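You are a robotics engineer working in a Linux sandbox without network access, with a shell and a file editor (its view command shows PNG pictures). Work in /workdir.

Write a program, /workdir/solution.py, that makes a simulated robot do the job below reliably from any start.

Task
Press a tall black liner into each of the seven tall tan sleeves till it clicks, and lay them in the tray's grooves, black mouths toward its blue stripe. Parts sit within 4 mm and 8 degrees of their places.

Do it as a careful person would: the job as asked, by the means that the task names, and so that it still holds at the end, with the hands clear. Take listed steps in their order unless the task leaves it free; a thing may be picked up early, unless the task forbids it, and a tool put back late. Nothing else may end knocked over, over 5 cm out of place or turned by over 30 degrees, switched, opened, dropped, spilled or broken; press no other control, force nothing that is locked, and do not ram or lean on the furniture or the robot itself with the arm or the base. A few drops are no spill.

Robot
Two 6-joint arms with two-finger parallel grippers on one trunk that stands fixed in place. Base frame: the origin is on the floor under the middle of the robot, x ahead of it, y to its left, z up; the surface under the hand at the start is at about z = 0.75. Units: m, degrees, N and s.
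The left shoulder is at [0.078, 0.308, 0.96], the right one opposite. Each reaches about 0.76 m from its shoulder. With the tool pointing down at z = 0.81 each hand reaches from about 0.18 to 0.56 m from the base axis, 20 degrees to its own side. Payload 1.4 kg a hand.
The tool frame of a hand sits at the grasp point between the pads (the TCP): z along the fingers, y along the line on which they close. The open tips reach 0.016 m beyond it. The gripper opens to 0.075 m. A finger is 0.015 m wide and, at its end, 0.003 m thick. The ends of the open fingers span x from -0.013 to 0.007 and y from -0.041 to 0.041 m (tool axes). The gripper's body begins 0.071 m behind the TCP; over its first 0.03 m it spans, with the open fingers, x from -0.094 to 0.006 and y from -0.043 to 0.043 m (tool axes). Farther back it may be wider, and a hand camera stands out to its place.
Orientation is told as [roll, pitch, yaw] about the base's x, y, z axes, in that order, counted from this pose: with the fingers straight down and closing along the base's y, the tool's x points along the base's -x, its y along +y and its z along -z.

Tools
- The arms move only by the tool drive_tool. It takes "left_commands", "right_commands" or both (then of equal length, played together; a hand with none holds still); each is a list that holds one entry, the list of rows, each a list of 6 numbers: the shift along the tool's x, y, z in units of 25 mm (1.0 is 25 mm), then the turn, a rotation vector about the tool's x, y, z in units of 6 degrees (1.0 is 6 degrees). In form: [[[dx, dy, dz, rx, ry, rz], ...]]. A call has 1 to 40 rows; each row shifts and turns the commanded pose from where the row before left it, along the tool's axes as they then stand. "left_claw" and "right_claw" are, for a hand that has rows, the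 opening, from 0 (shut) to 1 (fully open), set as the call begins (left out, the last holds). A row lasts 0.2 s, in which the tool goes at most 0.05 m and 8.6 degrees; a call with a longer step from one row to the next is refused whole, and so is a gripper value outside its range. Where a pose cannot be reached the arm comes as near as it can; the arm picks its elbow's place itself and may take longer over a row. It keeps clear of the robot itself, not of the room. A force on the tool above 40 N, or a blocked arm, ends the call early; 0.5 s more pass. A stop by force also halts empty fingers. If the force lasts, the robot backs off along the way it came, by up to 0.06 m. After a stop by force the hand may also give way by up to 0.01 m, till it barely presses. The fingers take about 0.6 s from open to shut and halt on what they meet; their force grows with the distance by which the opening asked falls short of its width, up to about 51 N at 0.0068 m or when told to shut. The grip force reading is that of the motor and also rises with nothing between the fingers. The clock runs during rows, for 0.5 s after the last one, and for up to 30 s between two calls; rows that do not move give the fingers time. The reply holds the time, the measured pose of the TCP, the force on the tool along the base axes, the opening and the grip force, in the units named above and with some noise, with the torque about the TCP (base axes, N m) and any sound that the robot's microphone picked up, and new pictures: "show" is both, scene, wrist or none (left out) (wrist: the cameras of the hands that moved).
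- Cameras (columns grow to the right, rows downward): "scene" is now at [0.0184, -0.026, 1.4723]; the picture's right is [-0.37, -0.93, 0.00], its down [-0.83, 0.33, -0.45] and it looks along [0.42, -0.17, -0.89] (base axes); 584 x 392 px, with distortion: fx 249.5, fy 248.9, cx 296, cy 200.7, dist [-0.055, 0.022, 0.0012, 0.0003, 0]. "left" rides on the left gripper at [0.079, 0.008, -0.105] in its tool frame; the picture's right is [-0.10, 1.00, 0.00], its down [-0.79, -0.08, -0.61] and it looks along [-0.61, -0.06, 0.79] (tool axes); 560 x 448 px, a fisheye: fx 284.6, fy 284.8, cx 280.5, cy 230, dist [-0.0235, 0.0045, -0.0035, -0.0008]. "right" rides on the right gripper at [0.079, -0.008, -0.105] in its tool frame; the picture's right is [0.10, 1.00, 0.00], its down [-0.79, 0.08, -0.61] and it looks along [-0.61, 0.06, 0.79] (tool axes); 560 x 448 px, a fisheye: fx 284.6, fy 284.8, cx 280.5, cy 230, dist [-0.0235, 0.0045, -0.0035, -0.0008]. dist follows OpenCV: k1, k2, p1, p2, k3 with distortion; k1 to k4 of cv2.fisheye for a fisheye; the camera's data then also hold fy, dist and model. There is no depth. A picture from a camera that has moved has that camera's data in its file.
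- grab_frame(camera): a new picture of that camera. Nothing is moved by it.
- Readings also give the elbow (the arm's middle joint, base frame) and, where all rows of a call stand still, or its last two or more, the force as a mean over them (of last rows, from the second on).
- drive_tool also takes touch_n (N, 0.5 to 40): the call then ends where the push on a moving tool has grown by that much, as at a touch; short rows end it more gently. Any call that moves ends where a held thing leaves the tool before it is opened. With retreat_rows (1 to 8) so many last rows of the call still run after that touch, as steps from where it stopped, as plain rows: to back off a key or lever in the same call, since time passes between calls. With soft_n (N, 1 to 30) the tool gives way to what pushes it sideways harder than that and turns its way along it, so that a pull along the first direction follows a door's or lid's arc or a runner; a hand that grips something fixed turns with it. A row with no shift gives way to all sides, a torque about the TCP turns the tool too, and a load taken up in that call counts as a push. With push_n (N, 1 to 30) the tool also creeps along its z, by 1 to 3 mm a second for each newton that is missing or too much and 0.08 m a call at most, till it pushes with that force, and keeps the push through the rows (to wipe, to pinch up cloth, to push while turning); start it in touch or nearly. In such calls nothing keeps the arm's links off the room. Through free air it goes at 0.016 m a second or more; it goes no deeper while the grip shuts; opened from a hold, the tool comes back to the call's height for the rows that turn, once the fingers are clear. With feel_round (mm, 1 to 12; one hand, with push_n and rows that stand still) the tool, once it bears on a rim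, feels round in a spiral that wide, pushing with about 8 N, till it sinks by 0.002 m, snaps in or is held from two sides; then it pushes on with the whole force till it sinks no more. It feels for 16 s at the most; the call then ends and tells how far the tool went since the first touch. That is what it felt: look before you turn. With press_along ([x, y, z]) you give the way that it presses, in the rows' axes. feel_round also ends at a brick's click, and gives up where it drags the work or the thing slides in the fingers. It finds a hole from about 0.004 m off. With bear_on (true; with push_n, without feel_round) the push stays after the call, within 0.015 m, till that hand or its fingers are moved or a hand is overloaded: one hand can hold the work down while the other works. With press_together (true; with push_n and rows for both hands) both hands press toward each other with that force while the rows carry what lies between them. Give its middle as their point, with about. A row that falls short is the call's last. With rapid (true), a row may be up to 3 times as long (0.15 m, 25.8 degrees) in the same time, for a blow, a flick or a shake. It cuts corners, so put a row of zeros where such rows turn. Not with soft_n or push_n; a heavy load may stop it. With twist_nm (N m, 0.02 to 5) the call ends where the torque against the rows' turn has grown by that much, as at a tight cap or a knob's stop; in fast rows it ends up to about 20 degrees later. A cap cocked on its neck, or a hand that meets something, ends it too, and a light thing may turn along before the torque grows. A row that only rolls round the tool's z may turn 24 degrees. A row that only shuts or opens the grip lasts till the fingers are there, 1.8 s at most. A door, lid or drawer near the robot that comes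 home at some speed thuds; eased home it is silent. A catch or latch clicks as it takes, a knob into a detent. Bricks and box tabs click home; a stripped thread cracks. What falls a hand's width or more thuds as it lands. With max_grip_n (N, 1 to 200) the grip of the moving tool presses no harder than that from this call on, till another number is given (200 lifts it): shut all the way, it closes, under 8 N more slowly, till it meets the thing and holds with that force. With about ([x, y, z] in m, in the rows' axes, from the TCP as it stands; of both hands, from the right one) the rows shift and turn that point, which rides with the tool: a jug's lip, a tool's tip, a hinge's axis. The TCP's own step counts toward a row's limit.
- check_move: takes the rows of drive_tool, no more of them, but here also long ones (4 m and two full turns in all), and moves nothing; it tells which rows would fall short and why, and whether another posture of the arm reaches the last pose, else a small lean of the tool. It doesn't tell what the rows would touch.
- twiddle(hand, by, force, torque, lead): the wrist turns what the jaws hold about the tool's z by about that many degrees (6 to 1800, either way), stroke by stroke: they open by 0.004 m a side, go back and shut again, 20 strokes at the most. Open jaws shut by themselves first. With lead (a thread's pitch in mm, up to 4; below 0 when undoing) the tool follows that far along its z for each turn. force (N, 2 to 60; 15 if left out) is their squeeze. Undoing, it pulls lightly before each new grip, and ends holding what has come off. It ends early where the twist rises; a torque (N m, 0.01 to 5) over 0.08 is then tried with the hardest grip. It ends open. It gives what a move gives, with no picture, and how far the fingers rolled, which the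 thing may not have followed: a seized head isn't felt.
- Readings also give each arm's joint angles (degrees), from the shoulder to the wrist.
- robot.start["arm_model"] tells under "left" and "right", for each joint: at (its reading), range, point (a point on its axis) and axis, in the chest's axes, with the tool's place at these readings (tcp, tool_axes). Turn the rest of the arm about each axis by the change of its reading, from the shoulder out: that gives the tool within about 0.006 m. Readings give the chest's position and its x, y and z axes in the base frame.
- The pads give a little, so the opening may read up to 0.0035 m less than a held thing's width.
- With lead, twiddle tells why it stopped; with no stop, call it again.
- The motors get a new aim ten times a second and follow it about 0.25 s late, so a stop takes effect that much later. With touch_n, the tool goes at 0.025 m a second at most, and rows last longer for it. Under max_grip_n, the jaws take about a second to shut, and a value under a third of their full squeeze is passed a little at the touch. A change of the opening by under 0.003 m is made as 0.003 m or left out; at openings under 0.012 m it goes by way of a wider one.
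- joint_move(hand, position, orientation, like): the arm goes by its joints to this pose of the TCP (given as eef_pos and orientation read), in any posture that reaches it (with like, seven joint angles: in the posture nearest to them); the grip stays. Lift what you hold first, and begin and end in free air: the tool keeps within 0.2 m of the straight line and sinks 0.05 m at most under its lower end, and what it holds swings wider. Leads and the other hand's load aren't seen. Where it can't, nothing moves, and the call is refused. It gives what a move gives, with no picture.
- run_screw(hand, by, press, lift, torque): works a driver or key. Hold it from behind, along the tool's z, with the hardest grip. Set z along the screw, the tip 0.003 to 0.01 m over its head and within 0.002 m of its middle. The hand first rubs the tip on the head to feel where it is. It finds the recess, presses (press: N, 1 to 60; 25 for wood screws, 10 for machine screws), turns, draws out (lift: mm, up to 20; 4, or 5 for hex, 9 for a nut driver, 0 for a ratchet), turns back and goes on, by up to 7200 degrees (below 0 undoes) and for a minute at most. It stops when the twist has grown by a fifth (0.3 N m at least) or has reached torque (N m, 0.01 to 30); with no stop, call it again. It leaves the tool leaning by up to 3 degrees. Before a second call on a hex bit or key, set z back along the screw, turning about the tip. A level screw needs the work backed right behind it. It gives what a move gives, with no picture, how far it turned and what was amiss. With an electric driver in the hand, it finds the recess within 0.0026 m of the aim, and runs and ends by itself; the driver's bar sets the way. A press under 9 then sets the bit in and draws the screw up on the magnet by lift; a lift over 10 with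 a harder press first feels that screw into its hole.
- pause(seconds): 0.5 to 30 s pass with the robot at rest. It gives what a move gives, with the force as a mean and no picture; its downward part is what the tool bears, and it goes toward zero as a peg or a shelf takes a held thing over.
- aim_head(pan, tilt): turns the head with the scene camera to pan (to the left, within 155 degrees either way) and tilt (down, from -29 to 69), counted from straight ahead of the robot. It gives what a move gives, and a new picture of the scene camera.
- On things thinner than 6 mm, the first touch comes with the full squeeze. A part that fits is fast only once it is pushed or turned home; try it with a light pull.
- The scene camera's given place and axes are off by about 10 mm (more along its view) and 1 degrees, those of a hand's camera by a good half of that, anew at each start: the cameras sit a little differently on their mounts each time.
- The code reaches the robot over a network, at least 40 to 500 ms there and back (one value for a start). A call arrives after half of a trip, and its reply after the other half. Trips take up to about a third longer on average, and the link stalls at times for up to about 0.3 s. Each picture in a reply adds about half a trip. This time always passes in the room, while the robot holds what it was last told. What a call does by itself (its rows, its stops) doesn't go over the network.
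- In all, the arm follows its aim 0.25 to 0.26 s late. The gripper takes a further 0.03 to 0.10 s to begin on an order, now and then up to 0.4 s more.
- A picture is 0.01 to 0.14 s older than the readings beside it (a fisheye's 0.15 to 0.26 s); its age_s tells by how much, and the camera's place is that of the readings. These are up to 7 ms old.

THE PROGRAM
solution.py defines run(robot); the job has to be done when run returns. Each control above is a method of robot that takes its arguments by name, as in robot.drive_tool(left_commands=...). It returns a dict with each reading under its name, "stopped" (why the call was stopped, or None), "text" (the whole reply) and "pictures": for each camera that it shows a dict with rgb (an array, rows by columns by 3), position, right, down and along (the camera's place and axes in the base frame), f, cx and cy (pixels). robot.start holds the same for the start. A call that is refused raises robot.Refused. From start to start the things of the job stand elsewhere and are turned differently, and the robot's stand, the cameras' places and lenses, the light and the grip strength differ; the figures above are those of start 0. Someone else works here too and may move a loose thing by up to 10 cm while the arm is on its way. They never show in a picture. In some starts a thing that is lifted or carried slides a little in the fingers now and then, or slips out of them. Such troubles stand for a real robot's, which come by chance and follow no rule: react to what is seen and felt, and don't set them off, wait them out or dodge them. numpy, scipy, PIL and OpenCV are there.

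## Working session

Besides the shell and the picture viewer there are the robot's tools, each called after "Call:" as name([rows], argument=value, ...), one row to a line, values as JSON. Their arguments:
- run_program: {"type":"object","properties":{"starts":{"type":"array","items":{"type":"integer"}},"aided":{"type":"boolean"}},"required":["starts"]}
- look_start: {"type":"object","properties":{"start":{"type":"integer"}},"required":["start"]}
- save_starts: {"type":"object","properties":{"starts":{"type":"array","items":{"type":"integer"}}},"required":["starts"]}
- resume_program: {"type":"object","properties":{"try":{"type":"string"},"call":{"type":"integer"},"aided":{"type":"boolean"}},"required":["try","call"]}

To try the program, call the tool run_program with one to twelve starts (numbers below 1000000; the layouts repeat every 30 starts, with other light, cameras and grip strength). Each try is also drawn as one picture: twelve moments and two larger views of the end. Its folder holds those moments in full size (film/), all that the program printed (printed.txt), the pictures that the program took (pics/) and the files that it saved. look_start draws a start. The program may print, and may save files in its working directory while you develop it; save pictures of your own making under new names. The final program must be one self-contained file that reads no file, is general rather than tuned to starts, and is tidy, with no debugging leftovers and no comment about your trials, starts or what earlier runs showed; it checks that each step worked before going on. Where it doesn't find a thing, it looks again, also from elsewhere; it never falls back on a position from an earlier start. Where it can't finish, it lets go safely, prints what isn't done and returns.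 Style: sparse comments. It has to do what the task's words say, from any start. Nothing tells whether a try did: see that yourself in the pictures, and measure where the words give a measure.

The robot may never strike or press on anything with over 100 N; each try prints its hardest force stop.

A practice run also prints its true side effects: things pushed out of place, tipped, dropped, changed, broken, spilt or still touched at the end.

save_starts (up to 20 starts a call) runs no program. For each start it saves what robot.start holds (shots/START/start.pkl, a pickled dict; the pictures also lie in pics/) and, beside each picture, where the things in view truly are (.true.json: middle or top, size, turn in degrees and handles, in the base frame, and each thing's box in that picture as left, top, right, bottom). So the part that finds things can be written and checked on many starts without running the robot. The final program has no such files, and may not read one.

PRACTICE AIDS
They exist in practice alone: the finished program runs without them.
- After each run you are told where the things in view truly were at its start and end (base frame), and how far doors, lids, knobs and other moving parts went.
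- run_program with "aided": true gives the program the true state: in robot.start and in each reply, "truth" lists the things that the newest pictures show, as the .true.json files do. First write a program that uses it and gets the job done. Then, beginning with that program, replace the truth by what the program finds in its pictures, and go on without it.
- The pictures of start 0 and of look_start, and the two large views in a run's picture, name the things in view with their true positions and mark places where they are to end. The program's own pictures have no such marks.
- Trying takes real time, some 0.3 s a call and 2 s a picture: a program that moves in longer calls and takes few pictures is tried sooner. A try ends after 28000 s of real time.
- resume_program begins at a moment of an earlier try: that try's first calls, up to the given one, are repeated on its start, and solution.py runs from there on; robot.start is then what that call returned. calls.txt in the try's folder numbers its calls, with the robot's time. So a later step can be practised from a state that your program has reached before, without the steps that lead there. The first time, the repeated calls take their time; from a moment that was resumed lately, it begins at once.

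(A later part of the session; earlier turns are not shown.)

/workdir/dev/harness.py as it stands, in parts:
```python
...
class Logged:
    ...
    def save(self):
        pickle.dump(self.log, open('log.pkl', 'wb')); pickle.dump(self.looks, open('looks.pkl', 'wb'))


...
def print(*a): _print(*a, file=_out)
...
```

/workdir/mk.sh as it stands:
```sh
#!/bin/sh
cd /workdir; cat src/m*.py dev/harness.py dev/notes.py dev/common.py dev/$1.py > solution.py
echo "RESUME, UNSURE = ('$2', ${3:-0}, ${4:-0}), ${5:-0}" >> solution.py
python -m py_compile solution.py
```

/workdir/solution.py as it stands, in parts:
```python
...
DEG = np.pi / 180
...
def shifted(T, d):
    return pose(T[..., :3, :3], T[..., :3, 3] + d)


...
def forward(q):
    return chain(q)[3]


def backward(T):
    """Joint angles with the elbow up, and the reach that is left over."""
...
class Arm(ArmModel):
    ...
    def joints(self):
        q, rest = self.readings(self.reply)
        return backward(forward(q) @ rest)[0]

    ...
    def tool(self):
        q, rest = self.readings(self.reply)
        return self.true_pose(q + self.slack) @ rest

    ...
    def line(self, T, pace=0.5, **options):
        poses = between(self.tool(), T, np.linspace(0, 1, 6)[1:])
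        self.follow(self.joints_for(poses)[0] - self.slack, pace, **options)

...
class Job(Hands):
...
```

```bash
cd /workdir; cat src/m3_room.py; cat src/m6_hand.py; cat runs/034_start4029/pics/688_left.json; cat runs/034_start4029/pics/681_left.json
```

```text
# ---------------------------------------------------------------- the room

CELL, CORNER = 0.003, np.array([0.12, -0.75])
CELLS = CORNER + CELL * np.moveaxis(np.mgrid[:240, :460], 0, -1)
STAND_FRONT, STAND_BOTTOM, STAND_TOP = 0.166, 0.83, 0.86
DISH_FLOOR, GROOVE_FLOOR, NEST_FLOOR = TABLE + 0.004, TABLE + 0.004, TABLE + 0.008
GROOVES, GROOVE_MIDDLE = 0.044 * np.arange(-3, 4), -0.001


def level(z):
    return np.dstack([CELLS, np.broadcast_to(z, CELLS.shape[:2])])


def on_map(image, points):
    uv = (points[..., :2] - CORNER)[..., ::-1] / CELL
    return sample(image, np.clip(uv, 0, np.array(image.shape[::-1]) - 1))


def distances(mask):
    """Signed distance from the edge of a region of the map."""
    inner, outer = (cv2.distanceTransform(m.astype(np.uint8), cv2.DIST_L2, 5) for m in (mask, ~mask))
    return np.minimum(outer - inner, 1000) * CELL


def opened(mask, size):
    return cv2.morphologyEx(mask.astype(np.uint8), cv2.MORPH_OPEN, np.ones((size, size), np.uint8)) > 0


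def oblong(half_x, half_y, yaw, rim):
    """A template that is positive within a rectangle and negative on a rim around it."""
    size = int((np.hypot(half_x, half_y) + 1.5 * rim) / CELL)
    xy = CELL * np.moveaxis(np.mgrid[-size:size + 1, -size:size + 1], 0, -1) @ about(UP, yaw)[:2, :2]
    gap = np.max(np.abs(xy) - [half_x, half_y], -1)
    inner, outer = (gap < 0) & (gap > -2 * rim), (gap > CELL / 2) & (gap < rim)
    return (inner / inner.sum() - outer / outer.sum()).astype(np.float32)


def matches(image, half_x, half_y, yaws, rim):
    scores = np.array([cv2.filter2D(image.astype(np.float32), -1, oblong(half_x, half_y, yaw, rim)) for yaw in yaws])
    return scores.max(0), yaws[scores.argmax(0)]


def peaks(score, least):
    found = np.argwhere((score > least) & (score >= cv2.dilate(score, np.ones((7, 7), np.uint8))))
    return sorted(map(tuple, found), key=lambda cell: -score[cell])[:25]


class Room:
    """What stands on the table. dish is the grey tray that the sleeves come on."""

    def __init__(self):
        self.tray, self.rack, self.nest = self.fixtures = fixtures()
        self.dish = Fixture((0.12, 0.085), 0.016, [])
        self.parts, self.arms = [], []
        self.mat = np.zeros(CELLS.shape[:2], np.float32)
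        self.clutter = [(distances(CELLS[..., 0] > 0.58), 0.28)]

    def everything(self):
        return self.parts + [arm.held for arm in self.arms if arm.held]

    def lacking(self, shape):
        """Whether there can be one more part of this shape than are known."""
        count = [part.shape for part in self.everything()].count
        return count(CASE) + max(count(SLEEVE) * (shape is not LINER), count(LINER) * (shape is not SLEEVE)) < WANTED

    def boxes(self, skip=()):
        for fixture in self.fixtures:
            if fixture.where is not None and fixture not in skip:
                yield fixture.frame(), np.r_[fixture.half, 0]
        if self.dish.where is not None:
            for k, side in ((0, -1), (0, 1), (1, -1), (1, 1)):
                half = np.r_[self.dish.half, 0]
                middle, half[k] = side * (half[k] - 0.003) * np.eye(3)[k], 0.004
                yield self.dish.frame() @ pose(p=middle), half
            yield shifted(self.dish.frame(), (DISH_FLOOR - self.dish.top) * UP), np.r_[self.dish.half, 0]

    def distance(self, points, skip=(), clutter=True):
        """From the nearest thing, the robot's stand and the table included."""
        flat = points.reshape(-1, 3)
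        plate = np.maximum(flat[:, 2] - STAND_TOP, STAND_BOTTOM - flat[:, 2])
        d = np.minimum(flat[:, 2] - TABLE, outside(flat[:, 0] - STAND_FRONT - 0.002, plate))
        for image, height in self.clutter if clutter else ():
            d = np.minimum(d, outside(on_map(image, flat), flat[:, 2] - TABLE - height))
        low = flat[:, 2] < TABLE + 0.17
        near, least = flat[low], d[low]
        if len(near):
            lo, hi = near.min(0), near.max(0)
            for T, half in self.boxes(skip):
                x, y, z = carried(inverse(T), near).T
                least = np.minimum(least, outside(np.abs(x) - half[0], np.abs(y) - half[1], z))
            for part in self.parts:
                if part not in skip and np.all((part.centre > lo - 0.08) & (part.centre < hi + 0.08)):
                    least = np.minimum(least, part.distance(near))
        d[low] = least
        return d.reshape(points.shape[:-1])

    def hider(self, *skip):
        """A test for the points that things other than these hide from a view."""
        def hidden(view, points):
            steps = np.r_[0.004:0.03:0.005, 0.03:0.125:0.01][:, None, None]
            return self.distance(points + steps * unit(view.T[:3, 3] - points), skip, False).min(0) < 0.0005
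        return hidden

    def within(self, fixture, points, margin=0):
        if fixture.where is None:
            return np.zeros(points.shape[:-1], bool)
        local = turned(inverse(fixture.frame()), points - fixture.frame()[:3, 3])
        return np.all(np.abs(local[..., :2]) < fixture.half + margin, -1)

    def in_nest(self, part):
        return part.stands() and norm(part.centre[:2] - self.nest.where[:2]) < 0.006

    def seated(self, part):
        local = part.moved(inverse(self.tray.frame()))
        return (part.shape is CASE and np.abs(local.centre[0] - GROOVES).min() < 0.003
                and abs(local.centre[1] - GROOVE_MIDDLE) < 0.0028 and -local.axis[1] > np.cos(4.5 * DEG))

    def floor(self, points):
        z = np.where(self.within(self.dish, points), DISH_FLOOR, TABLE)
        z = np.where(self.within(self.rack, points), self.rack.top, z)
        z = np.where(self.within(self.nest, points, -0.02), NEST_FLOOR, z)
        return np.where(self.within(self.tray, points), GROOVE_FLOOR, z)

    def space(self, points):
        """How far points lie within the free mat and away from the parts."""
        return np.min([on_map(self.mat, points)] + [part.distance(points) for part in self.parts], 0)

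    def cover(self, view, things):
        """Which pixels show the table around these things."""
        mask = view.free.copy()
        for thing in things:
            if isinstance(thing, Part):
                view.fill(mask, thing.hull(0.0025), 0)
            elif thing.where is not None:
                rim = thing.points[thing.outline] + 0.004 * thing.outward[thing.outline]
                view.fill(mask, carried(thing.frame(), np.vstack([rim, rim - (thing.top - TABLE) * UP])), 0)
        return mask

    def matted(self, views, z, things):
        """For each cell of the map, how many views show it and how many of them show the blue or green mat."""
        seen, mat = 0, 0
        for view in views:
            uv = view.pixels(level(z))
            rgb, clear = sample(view.rgb, uv), sample(self.cover(view, things), uv) > 0.99
            seen = seen + clear
            mat = mat + (clear & (rgb[..., 0] + 6 < 0.8 * np.max(rgb[..., 1:], -1)))
        return seen, mat

    def find_dish(self, views):
        seen, mat = self.matted(views, TABLE + 0.012, self.fixtures)
        solid = np.where(seen > 0, mat < 0.2 * seen, 0.3)
        score, yaw = matches(solid, *self.dish.half, np.arange(0, 180, 2) * DEG, 0.012)
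        best = np.unravel_index(np.argmax(score), score.shape)
        self.dish.where = np.r_[CELLS[best], yaw[best]] if score[best] > 0.55 else None

    def chart(self, views):
        """Maps the free mat and the clutter: what is broad is taken to be tall."""
        seen, mat = self.matted(views, TABLE, [*self.fixtures, self.dish, *self.parts])
        vacated = np.any([part.distance(level(part.centre[2])) < 0.012 for part in self.parts], 0)
        self.mat = distances(~opened((mat > 0) | vacated & (self.floor(level(TABLE)) == TABLE), 2))
        other = (seen >= 2) & (mat == 0) & (CELLS[..., 0] > 0.21)
        tall = opened(other, 13) | opened((mat == 0) & (CELLS[..., 0] > 0.56), 35)
        self.clutter = [(distances(tall), 0.28), (distances(opened(other, 3)), 0.014)]

    def fused(self, views, shape, z):
        total, seen = 0, 0
        for view in views:
            points = level(z)
            uv = view.pixels(points)
            weight = (sample(view.free, uv) > 0.99) * np.maximum(unit(view.T[:3, 3] - points)[..., 2] - 0.3, 0)
            total, seen = total + weight * sample(shape.likeness(view), uv), seen + weight
        return (total / np.maximum(seen, 0.1)) ** 2

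    def guesses(self, views, shape):
        floor = self.floor(level(TABLE))
        lying, yaws = floor + shape.bed, np.arange(0, 180, 10) * DEG
        score, yaw = matches(self.fused(views, shape, lying), shape.half, shape.waist, yaws, 0.008)
        for cell in peaks(score, 0.3):
            yield Part(shape, np.r_[CELLS[cell], lying[cell]], heading(yaw[cell]))
        column = np.minimum(*(self.fused(views, shape, floor + shape.half + dz) for dz in (-0.018, 0.018)))
        for cell in peaks(matches(column, 0.009, 0.009, np.zeros(1), 0.008)[0], 0.35):
            yield Part(shape, np.r_[CELLS[cell], floor[cell] + shape.half], UP)

    def measure(self, part, views):
        """Fits a part freely, then as if it stood or lay flat if that does as well. Gives the share that fits."""
        hidden, reaches = self.hider(part), (0.003, 0.0015)
        in_view, share = part.fit(views, hidden, FREE if len(views) > 1 else RESTING, reaches=reaches)
        flat = part.shape.resting(part.centre, part.axis, self.floor(part.centre))
        flat_share = flat.fit(views, hidden, RESTING, reaches=reaches)[1]
        if flat_share > share - 0.07:
            part.centre, part.axis, share = flat.centre, flat.axis, flat_share
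        return share if in_view > 0.3 and part.hull()[:, 2].min() > TABLE - 0.004 else 0

    def seek(self, views, shape):
        """Parts of this shape that the views show and that aren't known yet, the best first."""
        fits = []
        for part in self.guesses(views, shape):
            chosen = best_views(views, part)
            if chosen and self.is_new(part):
                in_view, share = part.fit(chosen, self.hider(), FREE if len(chosen) > 2 else RESTING)
                if in_view > 0.5 and share > 0.5:
                    fits.append((share, part, chosen))
        for _, part, chosen in sorted(fits, key=lambda fit: -fit[0]):
            if self.is_new(part):
                yield part, chosen

    def seek_in_nest(self, views):
        """Whatever fills the nest's hole is entered as the part that it is most like."""
        trials = [shape.resting(self.nest.where, axis, NEST_FLOOR)
                  for shape, axis in ((SLEEVE, UP), (SLEEVE, -UP), (CASE, UP))]
        chosen, hole = best_views(views, trials[0]), trials[0].at(np.array([-0.017, -0.01]))
        filled = [view.values(view.either, hole).mean() for view in chosen if view.sees(hole).all()]
        if filled and np.mean(filled) > 0.5 and self.is_new(trials[0]):
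            part = max(trials, key=lambda trial: trial.fit(chosen, self.hider(), LEANING)[1])
            part.orient(chosen, self.hider())
            self.parts.append(part)

    def recast(self, part, views):
        if part.shape is CASE or part.shape is SLEEVE and self.lacking(LINER):
            part.recast(views, self.hider(part))

    def take_stock(self, views):
        """Checks the known parts against the views and seeks the others. Tells whether all are accounted for."""
        self.find_dish(views)
        for part in list(self.parts):
            chosen = best_views(views, part)
            if chosen and part.agreement(chosen, self.hider(part))[0] > 0.5:
                if self.measure(part, chosen) < 0.65 or part.orient(chosen, self.hider(part)):
                    self.parts.remove(part)
        for shape in filter(self.lacking, (SLEEVE, LINER, CASE)):
            for part, chosen in self.seek(views, shape):
                part.orient(chosen, self.hider())
                if self.lacking(shape) and self.measure(part, chosen) > 0.7:
                    self.parts.append(part)
        self.seek_in_nest(views)
        for part in self.parts:
            self.recast(part, best_views(views, part))
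        self.chart(views)
        return not self.lacking(SLEEVE) and not self.lacking(LINER)

    def is_new(self, part):
        return all(other.distance(part.at(np.array([-0.015, 0, 0.015]))).min() > 0.002 for other in self.parts)


def best_views(views, part, count=5):
    box = part.at(np.linspace(-0.03, 0.03, 5))
    showing = [v for v in views if v.sees(box).mean() > 0.5 and norm(v.T[:3, 3] - part.centre) < 0.6]
    return sorted(showing, key=lambda v: norm(v.T[:3, 3] - part.centre) / v.sees(box).mean())[:count]


# ---------------------------------------------------------------- grips and places

SPREADS = 0.012, 0.007
SLANTS = 0, 15, 30, 45, 52, 60, 70, 80, 90, 100, 110, 120, 130, 150
ROLLS = np.array([0, -7, 7, -15, 15, -24, 24, -33, 33]) * DEG
TURNS = np.arange(0, 360, 10) * DEG
TILT = 16 * DEG
REGRASP = 2.5


def side_grip(slant, flip, along, depth):
    """The tool's pose in a part's frame. slant is 0 from the mouth and 90 from the side; with flip 1 the camera
    is on the mouth's side; the fingertips lie at along and reach depth beyond the axis."""
    z = -np.array([np.sin(slant * DEG), 0, np.cos(slant * DEG)])
    R = np.stack([np.cross(flip * EY, z), flip * EY, z], 1)
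    tips = FINGER_END[::2] @ R.T
    return pose(R, [-depth - tips[:, 0].min(), 0, along - tips[:, 2].mean()])


def on_pad(grip, points):
    x, _, z = carried(inverse(grip), points).T
    return (x < 0.007) & (z < 0.016) & (x - z > -0.02)


class Grips:
    """Tool poses in a part's frame, what each costs, and the width between the fingers."""

    def __init__(self, poses, costs, width):
        self.poses, self.costs, self.width = np.array(poses), np.array(costs), width


def grips_for(shape, tight):
    depth = 0.001 if tight else 0.0045 if shape is CASE else 0.0065
    spine, flange = grid([0], [0], np.arange(-0.026, 0.0261, 0.001)), grid([-0.007, 0, 0.007], [0], [0.023, 0.027])
    poses, costs = [], []
    for slant, flip, along in grid(SLANTS, [-1, 1], [-0.01, 0.007, 0.016]):
        grip = side_grip(slant, flip, along, depth)
        contact = on_pad(grip, spine).sum()
        if contact > 4 and not (shape is LINER and on_pad(grip, flange).any() and 30 < slant):
            poses.append(grip)
            costs.append(np.exp(-contact / 8) + 15 * abs(along))
    ends = [pose(np.stack([np.cross(flip * UP, -EX), flip * UP, -EX], 1), [0.016 - depth, 0.0015 * flip, 0])
            for flip in (-1, 1)]
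    return Grips(poses, costs, 2 * shape.waist), Grips(ends, [1.2, 1.2], 2 * shape.half)


def grip_of(held):
    y = np.cross(held.axis, -UP) if abs(held.axis[1]) > 0.7 else EY - held.axis[1] * held.axis
    y = unit(y) * (1 if np.cross(y, held.axis)[2] < 0 else -1)
    return inverse(pose(np.stack([np.cross(y, held.axis), y, held.axis], 1), held.centre))


def nearest_stance(part, grip, T):
    """The tool pose for this grip whose turn about the part's axis is most like T's."""
    frame = frame_of(part.axis, part.centre)
    M = (inverse(frame) @ T @ inverse(grip))[:2, :2]
    return frame @ pose(about(UP, np.arctan2(M[1, 0] - M[0, 1], M[0, 0] + M[1, 1]))) @ grip


def tipped(T, pivot, angle):
    """Tool poses turned about their own y, through a point."""
    R = rot(angle * T[..., :3, 1])
    return pose(R, pivot - turned(R, pivot)) @ T


class Place:
    """Where a part can go. With a fixture it is given in that one's frame; depth is that of a hole."""

    def __init__(self, part, fixture=None, depth=0):
        self.local, self.fixture, self.depth = part, fixture, depth

    def part(self):
        return self.local.moved(self.fixture.frame() if self.fixture else np.eye(4))


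class Planner(Team):
    def rate(self, arm, parts, grips, spread=SPREADS[0], depth=0, rolls=ROLLS):
        """For each of these parts, which all stand or all lie, and each grip: the best stance and its cost."""
        turns = TURNS if parts[0].stands() else rolls
        frames = np.array([frame_of(part.axis, part.centre) for part in parts])
        T = frames[:, None, None] @ pose(about(UP, turns)) @ grips.poses[:, None]
        opening, skip = min(grips.width + spread, JAW), parts[:1]
        cost = arm.appraise(T, opening, skip) + (not parts[0].stands()) * np.abs(turns)
        steepness = unit(turned(T, arm.mount()[:3, 3]))[..., 2]
        cost += (2 if depth else 0.5) * (1 - steepness)
        if depth:
            ok = np.isfinite(cost) & (np.abs(T[..., 2, 1]) < 0.3)
            ok[ok] = np.isfinite(arm.appraise(shifted(T[ok], -0.003 * UP), grips.width))
            entries = self.entries(arm, T[ok], parts[0], depth, opening)
            cost[ok] += entries.min(0, initial=np.inf) / 2 + 2 * np.exp(-arm.joints_for(T[ok])[1] / 0.03)
            cost[~ok] = np.inf
        best = cost.argmin(-1)[..., None]
        return np.take_along_axis(cost, best, -1)[..., 0], np.take_along_axis(T, best[..., None, None], 2)[:, :, 0]

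    def entries(self, arm, T, part, depth, opening):
        """The costs of coming into a hole tilted the one way and the other."""
        tip = part.at(-part.shape.half)
        return np.array([arm.appraise(shifted(tipped(T, tip, angle), (depth - 0.006) * UP), opening, rise=0.035)
                         for angle in (-TILT, TILT)])

    def rate_places(self, arm, places, grips):
        if not places:
            return np.zeros((0, len(grips.poses))), np.zeros((0, len(grips.poses), 4, 4))
        return self.rate(arm, [place.part() for place in places], grips, 0.009, places[0].depth, ROLLS[:3])

    def layovers(self, shape, standing):
        """Free places on the mat, those for lying and those for standing along given axes, with what each costs."""
        room, lying, upright = self.room, [], []
        points = grid(np.arange(0.24, 0.6, 0.012), np.arange(-0.5, 0.4, 0.012), [TABLE + 0.012])
        space, far = room.space(points), norm(points[:, :2] - room.nest.where[:2])
        score = np.where(space > 0.026, np.minimum(space, 0.06) - 0.08 * far, -np.inf)
        for _ in range(14):
            if np.isinf(score.max()):
                break
            spot = points[np.argmax(score)]
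            score[norm(points - spot) < 0.055] = -np.inf
            lying += [shape.resting(spot, axis, TABLE) for axis in heading(TURNS[::2])]
            upright += [shape.resting(spot, axis, TABLE) for axis in standing]
        for parts in (lying, upright):
            space = np.array([room.space(part.at(np.array([-0.02, 0, 0.02]))).min() for part in parts]) - 0.024
            if np.any(space > 0):
                yield [part for part, s in zip(parts, space) if s > 0], np.exp(-space[space > 0] / 0.012)

    def detours(self, shape, places):
        """Layovers from which the places can be reached, with the costs of the rest of the way from each."""
        families = [(arm, grips, grips.costs + self.rate_places(arm, places, grips)[0].min(0, initial=np.inf))
                    for arm in self.arms for grips in grips_for(shape, False)]
        for parts, cost in self.layovers(shape, [UP] * (shape is SLEEVE)):
            onward = np.full(len(parts), 30.0)
            for arm, grips, final in families:
                useful = np.argsort(final)[:min(10, np.isfinite(final).sum())]
                if len(useful):
                    some = Grips(grips.poses[useful], final[useful], grips.width)
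                    onward = np.minimum(onward, np.min(self.rate(arm, parts, some, rolls=ROLLS[:1])[0] + some.costs, 1))
            best = np.argsort(onward + cost)[:6 if parts[0].stands() else 50]
            yield [parts[k] for k in best], (onward + cost)[best] + REGRASP

    def ways(self, arm, grips, places, detours):
        """For each grip, the cheapest place or layover that it reaches: cost, place and stance."""
        options = [(places, *self.rate_places(arm, places, grips))]
        for parts, onward in detours:
            cost, T = self.rate(arm, parts, grips, 0.009, rolls=ROLLS[:1])
            options.append(([Place(part) for part in parts], cost + onward[:, None], T))
        where = [place for option in options for place in option[0]]
        if not where:
            raise Trouble('there is no free place for the part')
        cost, T = (np.concatenate([option[k] for option in options]) for k in (1, 2))
        return [(cost[k, g], where[k], T[k, g]) for g, k in enumerate(cost.argmin(0))]

    def choose(self, parts, places):
        """The part, arm and grip with which one of the places is best reached."""
        detours, plans = list(self.detours(parts[0].shape, places)), []
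        for tight, spread in enumerate(SPREADS):
            for arm in self.arms:
                for grips in grips_for(parts[0].shape, tight):
                    rated = [self.rate(arm, [part], grips, spread) for part in parts]
                    cost = np.array([cost[0] + grips.costs + part.failures * self.rng.uniform(0.5, 3, len(grips.costs))
                                     for part, (cost, _) in zip(parts, rated)])
                    useful = np.flatnonzero(np.isfinite(cost.min(0)))
                    if len(useful):
                        ways = self.ways(arm, Grips(grips.poses[useful], 0, grips.width), places, detours)
                        for g, k, (onward, _, _) in zip(useful, cost.argmin(0)[useful], ways):
                            plans.append((cost[k, g] + onward + 3 * tight,
                                          (arm, parts[k], grips.poses[g], rated[k][1][0, g], grips.width, spread)))
            if plans and min(cost for cost, _ in plans) < 15:
                break
        cost, plan = min(plans, key=lambda plan: plan[0], default=(np.inf, None))
        if np.isinf(cost):
            raise Trouble(f'no {parts[0].shape.name} can be reached')
        return plan
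{"position": [0.5421, 0.0137, 0.8569], "right": [0.908, 0.3579, 0.2177], "down": [-0.1635, -0.1757, 0.9707], "along": [0.3857, -0.9171, -0.1011], "f": 284.6, "cx": 280.5, "cy": 230.0, "fy": 284.8, "dist": [-0.0235, 0.0045, -0.0035, -0.0008], "model": "fisheye", "age_s": 0.236}{"position": [0.5364, 0.0147, 0.8504], "right": [0.9057, 0.3712, 0.2046], "down": [-0.151, -0.1681, 0.9741], "along": [0.3959, -0.9133, -0.0962], "f": 284.6, "cx": 280.5, "cy": 230.0, "fy": 284.8, "dist": [-0.0235, 0.0045, -0.0035, -0.0008], "model": "fisheye", "age_s": 0.236}
```

```bash
cd /workdir; ./mk.sh x10 none 0 0 0; echo ok
```

```text
ok
```

Call:
run_program(starts=[4029], aided=true)

```text
start 4029: the program ran to its end; ended at 1826 s after 749 calls; force stops 0; side effects: none; picture: runs/035_start4029/film.png
truly, at the start (base frame, m): striped grooved tray middle [0.335, -0.14, 0.756], turned -90.0 degrees; tall tan sleeve middle [0.549, 0.144, 0.783], turned -90.0 degrees; tall tan sleeve middle [0.552, 0.09, 0.783], turned -90.0 degrees; tall tan sleeve middle [0.549, 0.036, 0.783], turned -90.0 degrees; tall tan sleeve middle [0.552, -0.018, 0.783], turned -90.0 degrees; tall tan sleeve middle [0.474, -0.017, 0.783], turned -90.0 degrees; tall tan sleeve middle [0.478, 0.126, 0.766], turned -81.0 degrees; tall tan sleeve middle [0.478, 0.062, 0.766], turned -96.0 degrees; tall black liner middle [0.582, -0.261, 0.761], turned -104.0 degrees; tall black liner middle [0.246, -0.17, 0.761], turned -36.0 degrees; tall black liner middle [0.517, -0.483, 0.761], turned -21.0 degrees; tall black liner middle [0.445, -0.191, 0.761], turned 0.0 degrees; tall black liner middle [0.603, -0.104, 0.761], turned 114.0 degrees; tall black liner middle [0.538, -0.125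, 0.761], turned -92.0 degrees; tall black liner middle [0.385, -0.352, 0.761], turned 0.0 degrees; silver punch plate middle [0.47, 0.572, 0.772], turned -90.0 degrees
truly, at the end (base frame, m): striped grooved tray middle [0.334, -0.143, 0.756], turned -90.0 degrees; tall tan sleeve middle [0.335, -0.054, 0.766], turned 90.0 degrees; tall tan sleeve middle [0.335, -0.142, 0.766], turned -90.0 degrees; tall tan sleeve middle [0.334, -0.186, 0.766], turned 90.0 degrees; tall tan sleeve middle [0.336, -0.01, 0.766], turned 90.0 degrees; tall tan sleeve middle [0.334, -0.274, 0.766], turned 90.0 degrees; tall tan sleeve middle [0.335, -0.231, 0.766], turned 90.0 degrees; tall tan sleeve middle [0.335, -0.098, 0.766], turned -90.0 degrees; tall black liner middle [0.33, -0.098, 0.766], turned 90.0 degrees; tall black liner middle [0.331, -0.142, 0.766], turned 90.0 degrees; tall black liner middle [0.329, -0.274, 0.766], turned 90.0 degrees; tall black liner middle [0.329, -0.186, 0.766], turned 90.0 degrees; tall black liner middle [0.33, -0.054, 0.766], turned -90.0 degrees; tall black liner middle [0.33, -0.231, 0.766], turned 90.0 degrees; tall black liner middle [0.331, -0.01, 0.766], turned 90.0 degrees; green hose plug middle [0.285, -0.574, 0.756], turned -178.0 degrees
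```

```bash
cd /workdir; cp /tmp/solution_034.py solution.py; cd dev; python - <<'E'
from PIL import Image
import glob
d='/workdir/runs/034_start4029/pics/'
fs=sorted(glob.glob(d+'*.png'))[-6:]
print(fs)
im=Image.new('RGB',(560*3,448*2))
for k,f in enumerate(fs): im.paste(Image.open(f),(560*(k%3),448*(k//3)))
im.save('/workdir/view/a.png')
E
```

```text
['/workdir/runs/034_start4029/pics/668_right.png', '/workdir/runs/034_start4029/pics/669_right.png', '/workdir/runs/034_start4029/pics/670_right.png', '/workdir/runs/034_start4029/pics/679_right.png', '/workdir/runs/034_start4029/pics/681_left.png', '/workdir/runs/034_start4029/pics/688_left.png']
```

View /workdir/view/a.png

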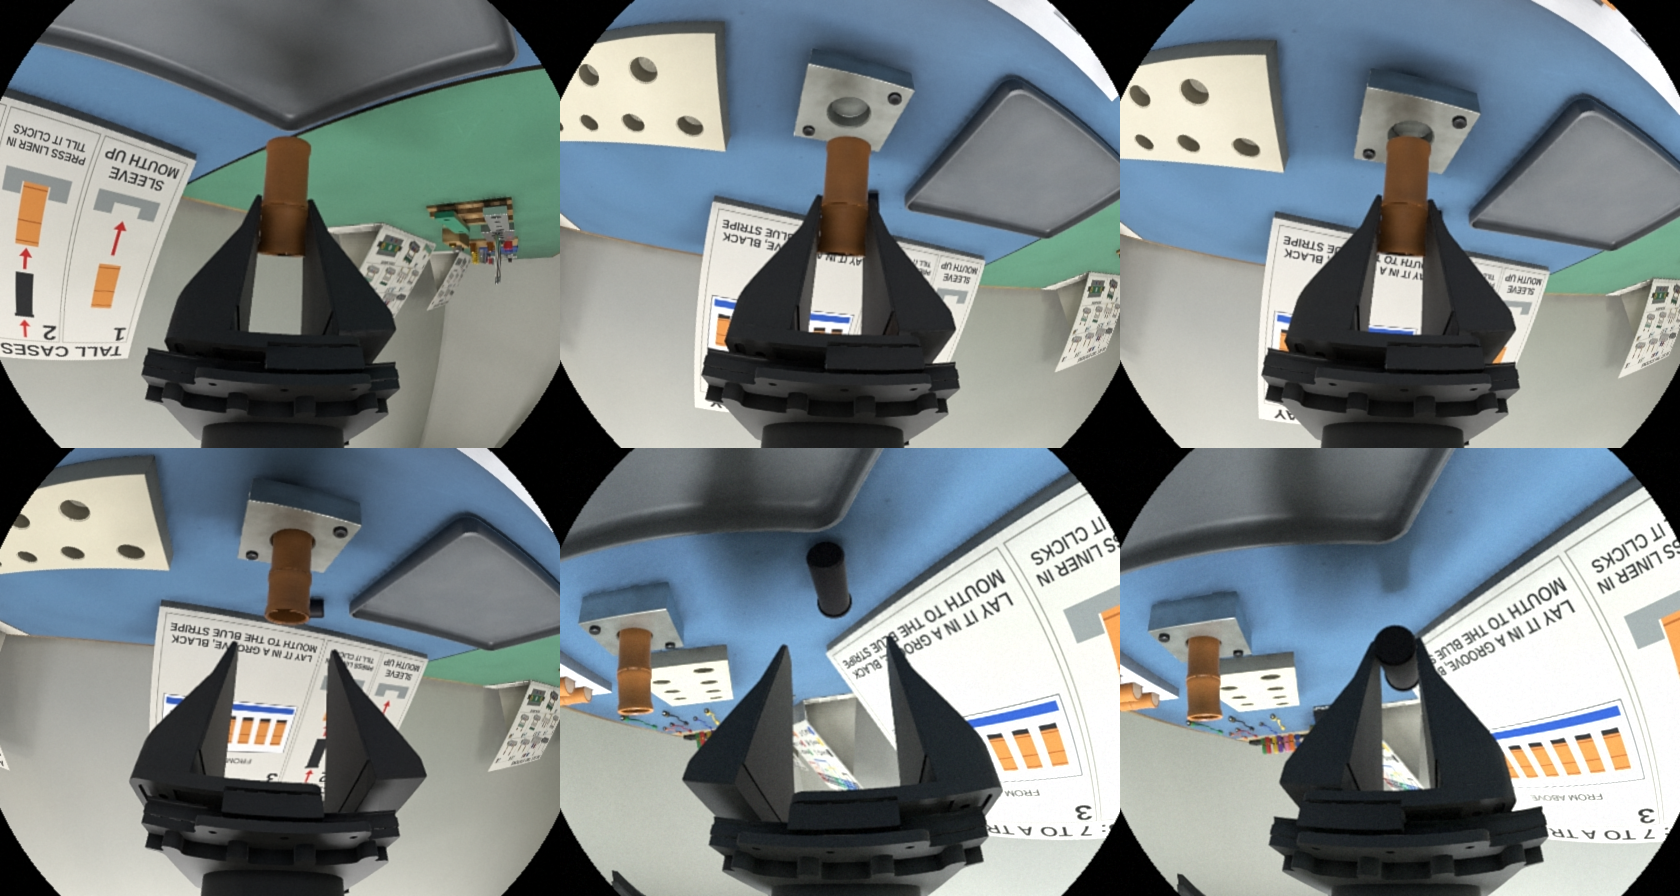

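```bash
cd /workdir; ls runs/034_start4029/pics | grep png | tail -30 | tr '\n' ' '; head -5 runs/034_start4029/calls.txt; ls runs/035_start4029/pics | grep png | head -5; tail -40 runs/035_start4029/out.txt | cut -c1-220
```

```text
567_right.png 578_right.png 579_right.png 585_right.png 586_right.png 587_right.png 593_right.png 594_right.png 601_right.png 603_right.png 604_right.png 613_right.png 615_right.png 626_right.png 632_right.png 634_right.png 635_right.png 643_right.png 646_right.png 652_right.png 653_right.png 654_right.png 660_right.png 661_right.png 668_right.png 669_right.png 670_right.png 679_right.png 681_left.png 688_left.png 1 2.2 s drive_tool
2 4.4 s drive_tool
3 9.8 s drive_tool
4 18.0 s drive_tool
5 21.5 s drive_tool
000_left.png
000_right.png
000_scene.png
002_right.png
003_right.png
[717] look left {} [0.0, 0.0, 0.0, 0.0, 0.0, 0.0] 
[717] held 0.96 [0.71, 0.96] [14.29, 0.06, 22.59] [-0.87, -0.0, -0.5] 3.5
[720] down [0.42, 0.77, -0.07]
[723] look left {} [0.0, 0.0, 0.0, 0.0, 0.0, 0.0] 
[723] confirmed case [1.0, 0.97] [0.58, -0.88, 0.21] 3.5 3.9
      truth sleeve [0.305, 0.192, 0.762] tilt 90 yaw 10.0
      truth  liner [0.304, 0.196, 0.762] tilt 90 yaw -170.0
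--- step at call 723 clock 1753.7 cpu 80
[723] fetch left case [288.58, 195.12, 761.71] [-0.18, 0.98, -0.01] grip [-0.98, -0.0, 0.17] [11.95, 0.0, 2.74] 0.02 [-36.73, 26.06, 36.23, 29.78, 5.74, 42.01]
[725] look left {} [0.0, 0.0, 0.0, 0.0, 0.0, 0.0] 
[725] confirmed case [1.0, 1.0] [-0.23, 3.33, -0.01] 3.9 4.57
[726] over [-0.97, -0.16, 0.82]
[729] down [0.38, 0.09, 0.3]
[730] closed 22.8
[731] look left {} [0.0, 0.0, 0.0, 0.0, 0.0, 0.0] 
[731] held 0.9 [0.61, 0.86] [-5.02, -0.01, 10.26] [0.98, 0.0, 0.17] 5.23
      truth sleeve [0.304, 0.191, 0.809] tilt 90 yaw 9.0
      truth  liner [0.303, 0.196, 0.809] tilt 90 yaw -170.0
--- step at call 731 clock 1774.0 cpu 80
[731] deliver tray [323.88, -50.93, 771.0] [-1.0, -0.01, 0.0] [-47.69, 59.48, -28.34, 60.64, -8.49, -48.39]
[732] look left {0: 201, 1: 113} [0.09, 0.03, -0.02, -0.02, 0.11, 0.02] 
[732] held 0.95 [0.61, 0.95] [-5.02, -0.01, 10.26] [0.98, 0.0, 0.17] 5.9
[733] look left {0: 186, 1: 110} [0.07, -0.02, -0.01, 0.07, 0.02, -0.02] 
[733] held 0.91 [0.61, 0.91] [-5.02, -0.01, 10.26] [0.98, 0.0, 0.17] 6.57
[736] down [-0.11, 0.28, 1.57]
[739] look left {0: 201} [0.07, 0.03, 0.02, 0.05, 0.1, 0.05] 
[739] confirmed case [0.86, 0.97] [0.37, 0.23, 0.15] 6.57 7.23
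      truth d tray [0.334, -0.143, 0.756] tilt 0 yaw -90.0
      truth sleeve [0.335, -0.054, 0.766] tilt 90 yaw 90.0
      truth  liner [0.33, -0.054, 0.766] tilt 90 yaw -90.0
--- step at call 739 clock 1790.7 cpu 81
[742] look right {0: 171, 1: 123, 2: 32} [-0.08, -0.04, -0.07, -0.11, -0.09, 0.0] 
[743] look right {0: 104, 1: 142, 2: 32} [-0.09, -0.08, -0.08, -0.08, -0.04, 0.07] 
[744] look right {0: 216, 1: 142, 2: 32} [0.05, -0.06, -0.08, -0.15, 0.03, -0.11] 
[746] look left {} [0.0, 0.0, 0.0, 0.0, 0.0, 0.0] 
[747] look left {0: 164, 1: 98, 2: 32} [0.08, -0.02, -0.03, -0.13, 0.05, 0.03] 
[748] look left {0: 212, 1: 136, 2: 8} [0.05, 0.04, -0.06, -0.21, 0.01, -0.12] 
surveyed 7 [('c', 325, -271), ('c', 323, -7), ('c', 324, -183), ('c', 323, -95), ('c', 325, -227), ('c', 324, -139), ('c', 323, -51)]
All 7 cases lie in their grooves.
finished 7 calls 749 clock 1825.5 cpu 82.914869814
```

```bash
cd /workdir; cat src/m0_geom.py; sed -n 1,140p src/m1_view.py
```

```text
"""Presses a liner into each of seven sleeves and lays the cases in the grooved tray.

The arms' readings are off by degrees, so both arms are first calibrated with their hand cameras
against the tray, the rack and the nest. Poses are 4x4 matrices in a frame whose table top is at TABLE.
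"""
import contextlib
import copy

import cv2
import numpy as np
from scipy.spatial.transform import Rotation

WANTED = 7
TABLE = 0.75
EX, EY, UP = np.eye(3)
DEG = np.pi / 180


class Trouble(Exception):
    """A step did not work, so the bench has to be looked over again."""


class Stopped(Trouble):
    """The robot has cut a move short."""


class Slid(Trouble):
    """The held part has shifted in the fingers, so its way has to be planned again."""


# ---------------------------------------------------------------- geometry

def unit(v):
    v = np.asarray(v, float)
    return v / (np.linalg.norm(v, axis=-1, keepdims=True) + 1e-12)


def norm(v):
    return np.linalg.norm(v, axis=-1)


def dot(a, b):
    return np.sum(np.multiply(a, b), axis=-1)


def rot(v):
    v = np.asarray(v, float)
    return Rotation.from_rotvec(v.reshape(-1, 3)).as_matrix().reshape(v.shape[:-1] + (3, 3))


def rotvec(R):
    return Rotation.from_matrix(R.reshape(-1, 3, 3)).as_rotvec().reshape(R.shape[:-2] + (3,))


def about(axis, angle):
    return rot(np.asarray(angle, float)[..., None] * axis)


def pose(R=np.eye(3), p=np.zeros(3)):
    R, p = np.asarray(R, float), np.asarray(p, float)
    T = np.zeros(np.broadcast_shapes(R.shape[:-2], p.shape[:-1]) + (4, 4))
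    T[..., :3, :3], T[..., :3, 3], T[..., 3, 3] = R, p, 1
    return T


def inverse(T):
    R = np.swapaxes(T[..., :3, :3], -1, -2)
    return pose(R, -turned(R, T[..., :3, 3]))


def turned(R, v):
    return np.einsum('...ij,...j->...i', R[..., :3, :3], v)


def carried(T, points):
    return points @ np.swapaxes(T[..., :3, :3], -1, -2) + T[..., None, :3, 3]


def shifted(T, d):
    return pose(T[..., :3, :3], T[..., :3, 3] + d)


def twist(x):
    return pose(rot(x[..., 3:6]), x[..., :3])


def between(A, B, t):
    t = np.asarray(t, float)[..., None]
    return pose(A[:3, :3] @ rot(t * rotvec(A[:3, :3].T @ B[:3, :3])), A[:3, 3] + t * (B[:3, 3] - A[:3, 3]))


def heading(yaw):
    return np.stack([np.cos(yaw), np.sin(yaw), np.zeros_like(yaw)], -1)


def frame_of(axis, centre=np.zeros(3)):
    """A pose with z along the axis; unless that is steep, y is level and x points up."""
    y = unit(np.cross(axis, UP if abs(axis[2]) < 0.9 else EX))
    return pose(np.stack([np.cross(y, axis), y, axis], 1), centre)


def grid(*axes):
    return np.stack(np.meshgrid(*axes, indexing='ij'), -1).reshape(-1, len(axes))


# ---------------------------------------------------------------- arm kinematics

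DOWNWARD = np.diag([-1.0, 1.0, -1.0])
FLANGE = np.array([[0.0, 0, 1], [0, 1, 0], [-1, 0, 0]])
HIP, UPPER_ARM, FOREARM, WRIST = 0.02, 0.264, np.array([0.245, 0, 0.06]), 0.0741
WRIST_TO_TCP = np.array([0.044, 0, 0.1663])
LOWEST = np.array([-145, -88, -88, -88, -88, -118]) * DEG
HIGHEST = np.array([145, 118, 85, 88, 88, 118]) * DEG


def chain(q):
    """Elbow, wrist pitch joint, wrist frame and tool pose in the shoulder's frame."""
    swing = about(UP, q[..., 0])
    R1, R2, R3 = (swing @ about(EY, np.sum(q[..., 1:k], -1)) for k in (2, 3, 4))
    elbow = HIP * swing[..., 0] + UPPER_ARM * R1[..., 2]
    pitch = elbow + R2 @ FOREARM
    wrist = pose(R3, pitch + WRIST * R3[..., 0])
    R = R3 @ about(UP, q[..., 4]) @ about(EX, q[..., 5]) @ FLANGE
    return elbow, pitch, wrist, pose(R, wrist[..., :3, 3] + R @ WRIST_TO_TCP)


def forward(q):
    return chain(q)[3]


def backward(T):
    """Joint angles with the elbow up, and the reach that is left over."""
    w = T[..., :3, 3] - T[..., :3, :3] @ WRIST_TO_TCP
    swing = np.arctan2(w[..., 1], w[..., 0])
    M = about(UP, -swing) @ T[..., :3, :3] @ FLANGE.T
    pitch = np.arctan2(-M[..., 2, 0], M[..., 0, 0])
    pitch = np.where(pitch < -np.pi / 2, pitch + 2 * np.pi, pitch)
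    r = np.hypot(w[..., 0], w[..., 1]) - HIP - WRIST * np.cos(pitch)
    z = w[..., 2] + WRIST * np.sin(pitch)
    span, fore = np.hypot(r, z), norm(FOREARM)
    bend = np.arccos(np.clip((span ** 2 - UPPER_ARM ** 2 - fore ** 2) / (2 * UPPER_ARM * fore), -1, 1))
    shoulder = np.arctan2(r, z) - np.arctan2(fore * np.sin(bend), UPPER_ARM + fore * np.cos(bend))
    elbow = bend - np.arctan2(FOREARM[0], FOREARM[2])
    q = [swing, shoulder, elbow, pitch - shoulder - elbow,
         np.arcsin(np.clip(M[..., 1, 0], -1, 1)), np.arctan2(-M[..., 1, 2], M[..., 1, 1])]
    return np.stack(q, -1), UPPER_ARM + fore - span


def read_joints(reply, side):
    q = (np.delete(reply[side + '_joint angles'], 2) - np.array([0, 0, 90, 0, 90, 0])) * DEG
    return q * ([1, 1, 1, 1, -1, 1] if side == 'right' else [-1, 1, 1, 1, 1, -1])


def read_pose(reply, side):
    R = Rotation.from_euler('xyz', reply[side + '_orientation'], degrees=True).as_matrix()
    return pose(R @ DOWNWARD, reply[side + '_eef_pos'])


# ---------------------------------------------------------------- pictures and edge fits

FINGER_BACK = np.array([[6.9, 3.1, 14], [6.8, 4.3, 8], [6.8, 5.7, 0], [6.7, 7.5, -10], [6.9, 11.4, -20],
                        [6.9, 15.6, -30], [6.8, 20.0, -40], [7.1, 23.6, -50]]) / 1000
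FINGER_SLOPE = np.array([[-10.1, 0.1, 10], [-19.2, 0.3, 0], [-28.9, 1.0, -10], [-37.6, 1.6, -20],
                         [-46.2, 2.1, -30]]) / 1000
FINGER_END = np.array([[7, 0, 16], [7, 3, 16], [-4, 0, 16], [-4, 3, 16]]) / 1000
FINGER_ROOT = np.array([[7, 25, -58], [7, 26, -68], [7, 3, -68], [-62, 3, -45], [-62, 25, -68]]) / 1000


def on_finger(points, opening, side):
    return (points + EY * opening / 2) * [1, side, 1]


def finger_pieces(opening):
    pieces = (np.vstack([FINGER_END, FINGER_BACK[:4], FINGER_SLOPE[:3]]),
              np.vstack([FINGER_BACK[3:], FINGER_SLOPE[2:], FINGER_ROOT]))
    return [on_finger(piece, opening, side) for side in (-1, 1) for piece in pieces]


def finger_edges(opening):
    rows = []
    for side in (-1, 1):
        for line, outward in ((FINGER_BACK, side), (FINGER_SLOPE, -side)):
            line = on_finger(line, opening, side)
            rows += [(a + t * (b - a), unit(b - a), outward * EY) for a, b in zip(line, line[1:]) for t in (0.25, 0.75)]
        rows += 4 * [(on_finger(FINGER_END[:2].mean(0), opening, side), EY, np.array([0.6, 0, 0.8]))]
    return np.swapaxes(np.array(rows), 0, 1)


def sample(image, uv):
    flat = np.asarray(uv, np.float32).reshape(-1, 2)
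    count = len(flat)
    flat = np.vstack([flat, np.zeros((-count % 1024 + 1024, 2), np.float32)]).reshape(-1, 1024, 2)
    values = cv2.remap(image, flat, None, cv2.INTER_LINEAR).reshape((-1,) + image.shape[2:])
    return values[:count].reshape(np.shape(uv)[:-1] + image.shape[2:])


def linearised(misfit, x, scale):
    """Robust normal equations of a function that takes a batch of parameter vectors."""
    r = misfit(x + np.vstack([np.zeros(len(x)), 1e-6 * np.eye(len(x))]))
    J = (r[1:] - r[0]) / 1e-6
    weighted = J / (scale ** 2 + 2 * r[0] ** 2)
    return weighted @ J.T, weighted @ r[0]


class View:
    """A hand camera's picture. T is the camera's pose and tool the hand's; the pixels in unmasked show
    neither arm, those in free show nothing that the arms hold either."""

    def __init__(self, arm, reply, in_the_way=(), loads=()):
        picture = reply['pictures'][arm.side]
        self.arm, self.opening = arm, reply[arm.side + '_opening']
        self.joints, self.rest = arm.readings(reply)
        self.slack = np.zeros(6)
        self.focal = np.array([picture['f'], picture['fy']])
        self.middle = np.array([picture['cx'], picture['cy']])
        self.lens = np.r_[np.asarray(picture['dist'], float)[::-1], 1]
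        self.rgb = cv2.GaussianBlur(picture['rgb'].astype(np.float32), (0, 0), 0.7)
        self.red, green, blue = cv2.split(self.rgb)
        self.light = np.maximum(self.red, blue)
        self.warmth, self.dark = self.red - blue, -self.light
        self.marks, self.finger_marks, self.changed = {}, None, []
        self.in_the_way, self.loads = in_the_way, loads
        self.place()
        redness = (self.red + 1) / (np.maximum(green, blue) + 1)
        cast = np.median(np.append(redness[(self.free > 0) & (redness < 0.78)], 0.6)) / 0.6
        tint = np.maximum(np.maximum(green, blue) - self.red / cast, self.warmth) / (self.light + 12)
        shade = self.light / np.median(self.light[self.free > 0])
        self.black = np.clip(2.7 - 3.7 * shade, 0, 1) * np.clip(2.6 - 7 * tint, 0, 1)
        self.tan = np.clip(4 * self.warmth / (self.red + 20) - 0.6, 0, 1)
        self.either = np.maximum(self.black, self.tan)

    def place(self, margin=3):
        self.tool = self.arm.true_pose(self.joints + self.slack) @ self.rest
        self.T = self.tool @ self.arm.mount()
        self.lit = np.zeros(self.red.shape, np.uint8)
        cv2.circle(self.lit, tuple(int(c) for c in self.middle), int(1.06 * self.focal[0]), 1, -1)
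        self.lit[:2], self.lit[-2:], self.lit[:, :2], self.lit[:, -2:] = 0, 0, 0, 0
        hands, loads = np.zeros((2,) + self.lit.shape, np.uint8)
        for piece in [*finger_pieces(self.opening), grid([-0.07, 0.007], np.linspace(-0.05, 0.05, 7), [-0.066, -0.09])]:
            self.fill(hands, carried(self.tool, piece))
        hands[int(self.pixels(carried(self.tool, np.array([[0.007, 0, -0.075]])))[0, 1]):] = 1
        for mask, pieces in ((hands, self.in_the_way), (loads, self.loads)):
            for piece in pieces:
                if unit(piece.mean(0) - self.T[:3, 3]) @ self.T[:3, 2] > 0.2:
                    self.fill(mask, piece)
        disc = cv2.getStructuringElement(cv2.MORPH_ELLIPSE, (2 * margin + 1,) * 2)
        self.unmasked = (self.lit & (1 - cv2.dilate(hands, disc))).astype(np.float32)
        self.free = self.unmasked * (1 - cv2.dilate(loads, disc))

    def fill(self, mask, points, value=1):
        cv2.fillConvexPoly(mask, cv2.convexHull(np.round(self.pixels(points)).astype(np.int32)), value)

    def pixels(self, points, T=None):
        q = carried(inverse(self.T if T is None else T), np.asarray(points))
        r = np.hypot(q[..., 0], q[..., 1]) + 1e-12
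        angle = np.minimum(np.arctan2(r, q[..., 2]), 1.4)
        return self.middle + self.focal * q[..., :2] * (angle * np.polyval(self.lens, angle ** 2) / r)[..., None]

    def values(self, image, points):
        return sample(image, self.pixels(points))

    def sees(self, points):
        return self.values(self.free, points) > 0.99

    def across(self, points, tangents, outward):
        """The pixels of edge points and their unit normals, pointing out of the thing."""
        at = self.pixels(points)
        normal = unit(self.pixels(points + 1e-4 * tangents) - at)[..., ::-1] * [1, -1]
        return at, normal * np.where(dot(normal, self.pixels(points + 1e-4 * outward) - at) < 0, -1, 1)[..., None]

    def edges(self, image, at, normal, reach, least, mask=None, likeness=None):
        """Seeks along each normal where the image falls most, and with it the likeness if one is given.
        Gives: in view, found, and the pixel."""
        steps = np.arange(-reach - 1, reach + 1.01, 0.5)
        line = at[:, None] + normal[:, None] * steps[:, None]
        along = normal[:, None, ::-1] * [1, -1]
        profile = (sample(image, line - along) + sample(image, line) + sample(image, line + along)) / 3
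        free = sample(self.free if mask is None else mask, line) > 0.99
        fall, weight = profile[:, :-2] - profile[:, 2:], np.ones((len(at), len(steps) - 2))
        if likeness is not None:
            inner, outer = (sample(likeness, line[:, 1:-1] + d * normal[:, None]) for d in (-2.5, 2.5))
            weight = inner * (1 - 0.75 * outer)
        fall = fall * (free[:, :-2] & free[:, 2:])
        crest = fall >= 0.98 * cv2.dilate(fall, np.ones((1, 3), np.uint8))
        best = np.clip(np.argmax(fall * crest * weight * (1 - 0.4 * (steps[1:-1] / reach) ** 2), 1), 1, len(steps) - 4)
        rows = np.arange(len(at))
        a, b, c = (fall[rows, best + k] for k in (-1, 0, 1))
        offset = steps[best + 1] + np.clip(0.25 * (a - c) / np.minimum(a - 2 * b + c, -1e-6), -0.5, 0.5)
        seen = free[:, len(steps) // 2 - 2:len(steps) // 2 + 3].all(1)
        found = seen & (b * weight[rows, best] > least) & (b > 0.9 * np.maximum(a, c)) & (np.minimum(a, c) > 0)
        return seen, found, at + normal * offset[:, None]


# ---------------------------------------------------------------- the fixtures

def rectangle(x, y, half_x, half_y, sign=1):
```

```bash
cd /workdir; cat > dev/x13.py <<'E'


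def run(robot):
    np.set_printoptions(suppress=True, precision=3, linewidth=200)
    team = Job(robot)
    arm = team.left
    def say(tag):
        r = arm.reply
        q = arm.joints()
        print(tag, r['left_eef_pos'], 'q', (q / DEG).round(1), 'spare', round(backward(forward(q))[1] * 1e3, 1), 'F', r['left_ft_force'], r['left_moment'], r.get('stopped'))
    say('start')
    print(robot.start['text'][:900])
    for name, d in (('up', [0, 0, 0.04]), ('up', [0, 0, 0.04]), ('back', [-0.02, 0.02, 0.01]), ('up', [0, 0, 0.04])):
        try:
            arm.line(shifted(arm.tool(), np.array(d)), 0.4, show='both' if name == 'up' else 'none')
        except Stopped as s:
            print('stopped')
        say(name)
E
cat src/m*.py dev/x13.py > solution.py
```

```text
(no output)
```

Call:
resume_program(try="034_start4029", call=633)

```text
start 4029: the program crashed; ended at 1526 s after 0 calls; force stops 1, the hardest at 40 N; side effects: tall liner is still touched; picture: runs/036_start4029/film.png
truly, at the start (base frame, m): striped grooved tray middle [0.335, -0.14, 0.756], turned -90.0 degrees; tall tan sleeve middle [0.549, 0.144, 0.783], turned -90.0 degrees; tall tan sleeve middle [0.552, 0.09, 0.783], turned -90.0 degrees; tall tan sleeve middle [0.549, 0.036, 0.783], turned -90.0 degrees; tall tan sleeve middle [0.552, -0.018, 0.783], turned -90.0 degrees; tall tan sleeve middle [0.474, -0.017, 0.783], turned -90.0 degrees; tall tan sleeve middle [0.478, 0.126, 0.766], turned -81.0 degrees; tall tan sleeve middle [0.478, 0.062, 0.766], turned -96.0 degrees; tall black liner middle [0.582, -0.261, 0.761], turned -104.0 degrees; tall black liner middle [0.246, -0.17, 0.761], turned -36.0 degrees; tall black liner middle [0.517, -0.483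, 0.761], turned -21.0 degrees; tall black liner middle [0.445, -0.191, 0.761], turned 0.0 degrees; tall black liner middle [0.603, -0.104, 0.761], turned 114.0 degrees; tall black liner middle [0.538, -0.125, 0.761], turned -92.0 degrees; tall black liner middle [0.385, -0.352, 0.761], turned 0.0 degrees; silver punch plate middle [0.47, 0.572, 0.772], turned -90.0 degrees
truly, at the end (base frame, m): striped grooved tray middle [0.334, -0.142, 0.756], turned -90.0 degrees; tall tan sleeve middle [0.481, -0.14, 0.787], turned -115.0 degrees; tall tan sleeve middle [0.334, -0.142, 0.766], turned -90.0 degrees; tall tan sleeve middle [0.334, -0.186, 0.766], turned 90.0 degrees; tall tan sleeve middle [0.334, -0.01, 0.766], turned 90.0 degrees; tall tan sleeve middle [0.335, -0.274, 0.766], turned 90.0 degrees; tall tan sleeve middle [0.335, -0.23, 0.766], turned 90.0 degrees; tall tan sleeve middle [0.335, -0.098, 0.766], turned 90.0 degrees; tall black liner middle [0.33, -0.098, 0.766], turned 90.0 degrees; tall black liner middle [0.329, -0.142, 0.766], turned 90.0 degrees; tall black liner middle [0.329, -0.01, 0.766], turned 90.0 degrees; tall black liner middle [0.329, -0.186, 0.766], turned 90.0 degrees; tall black liner middle [0.577, -0.089, 0.788], turned -137.0 degrees; tall black liner middle [0.33, -0.23, 0.766], turned 90.0 degrees; tall black liner middle [0.33, -0.274, 0.766], turned 90.0 degrees; grey sleeve tray middle [0.504, 0.063, 0.758], turned -90.0 degrees
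Traceback (most recent call last):
  File "solution.py", line 1972, in run
    team = Job(robot)
  File "solution.py", line 1303, in __init__
    self.arms = self.room.arms = [Arm(robot, side, self.room, self.sounds) for side in ('right', 'left')]
                                  ~~~^^^^^^^^^^^^^^^^^^^^^^^^^^^^^^^^^^^^^
  File "solution.py", line 1116, in __init__
    super().__init__(robot.start, side)
    ~~~~~~~~~~~~~~~~^^^^^^^^^^^^^^^^^^^
  File "solution.py", line 382, in __init__
    picture = start['pictures'][side]
              ~~~~~~~~~~~~~~~~~^^^^^^
KeyError: 'right'
```

```bash
cd /workdir; cp /tmp/solution_034.py solution.py; ls runs | tail -2; ls runs/036*/pics
```

```text
035_start4029
036_start4029ls: cannot access 'runs/036*/pics': No such file or directory
```

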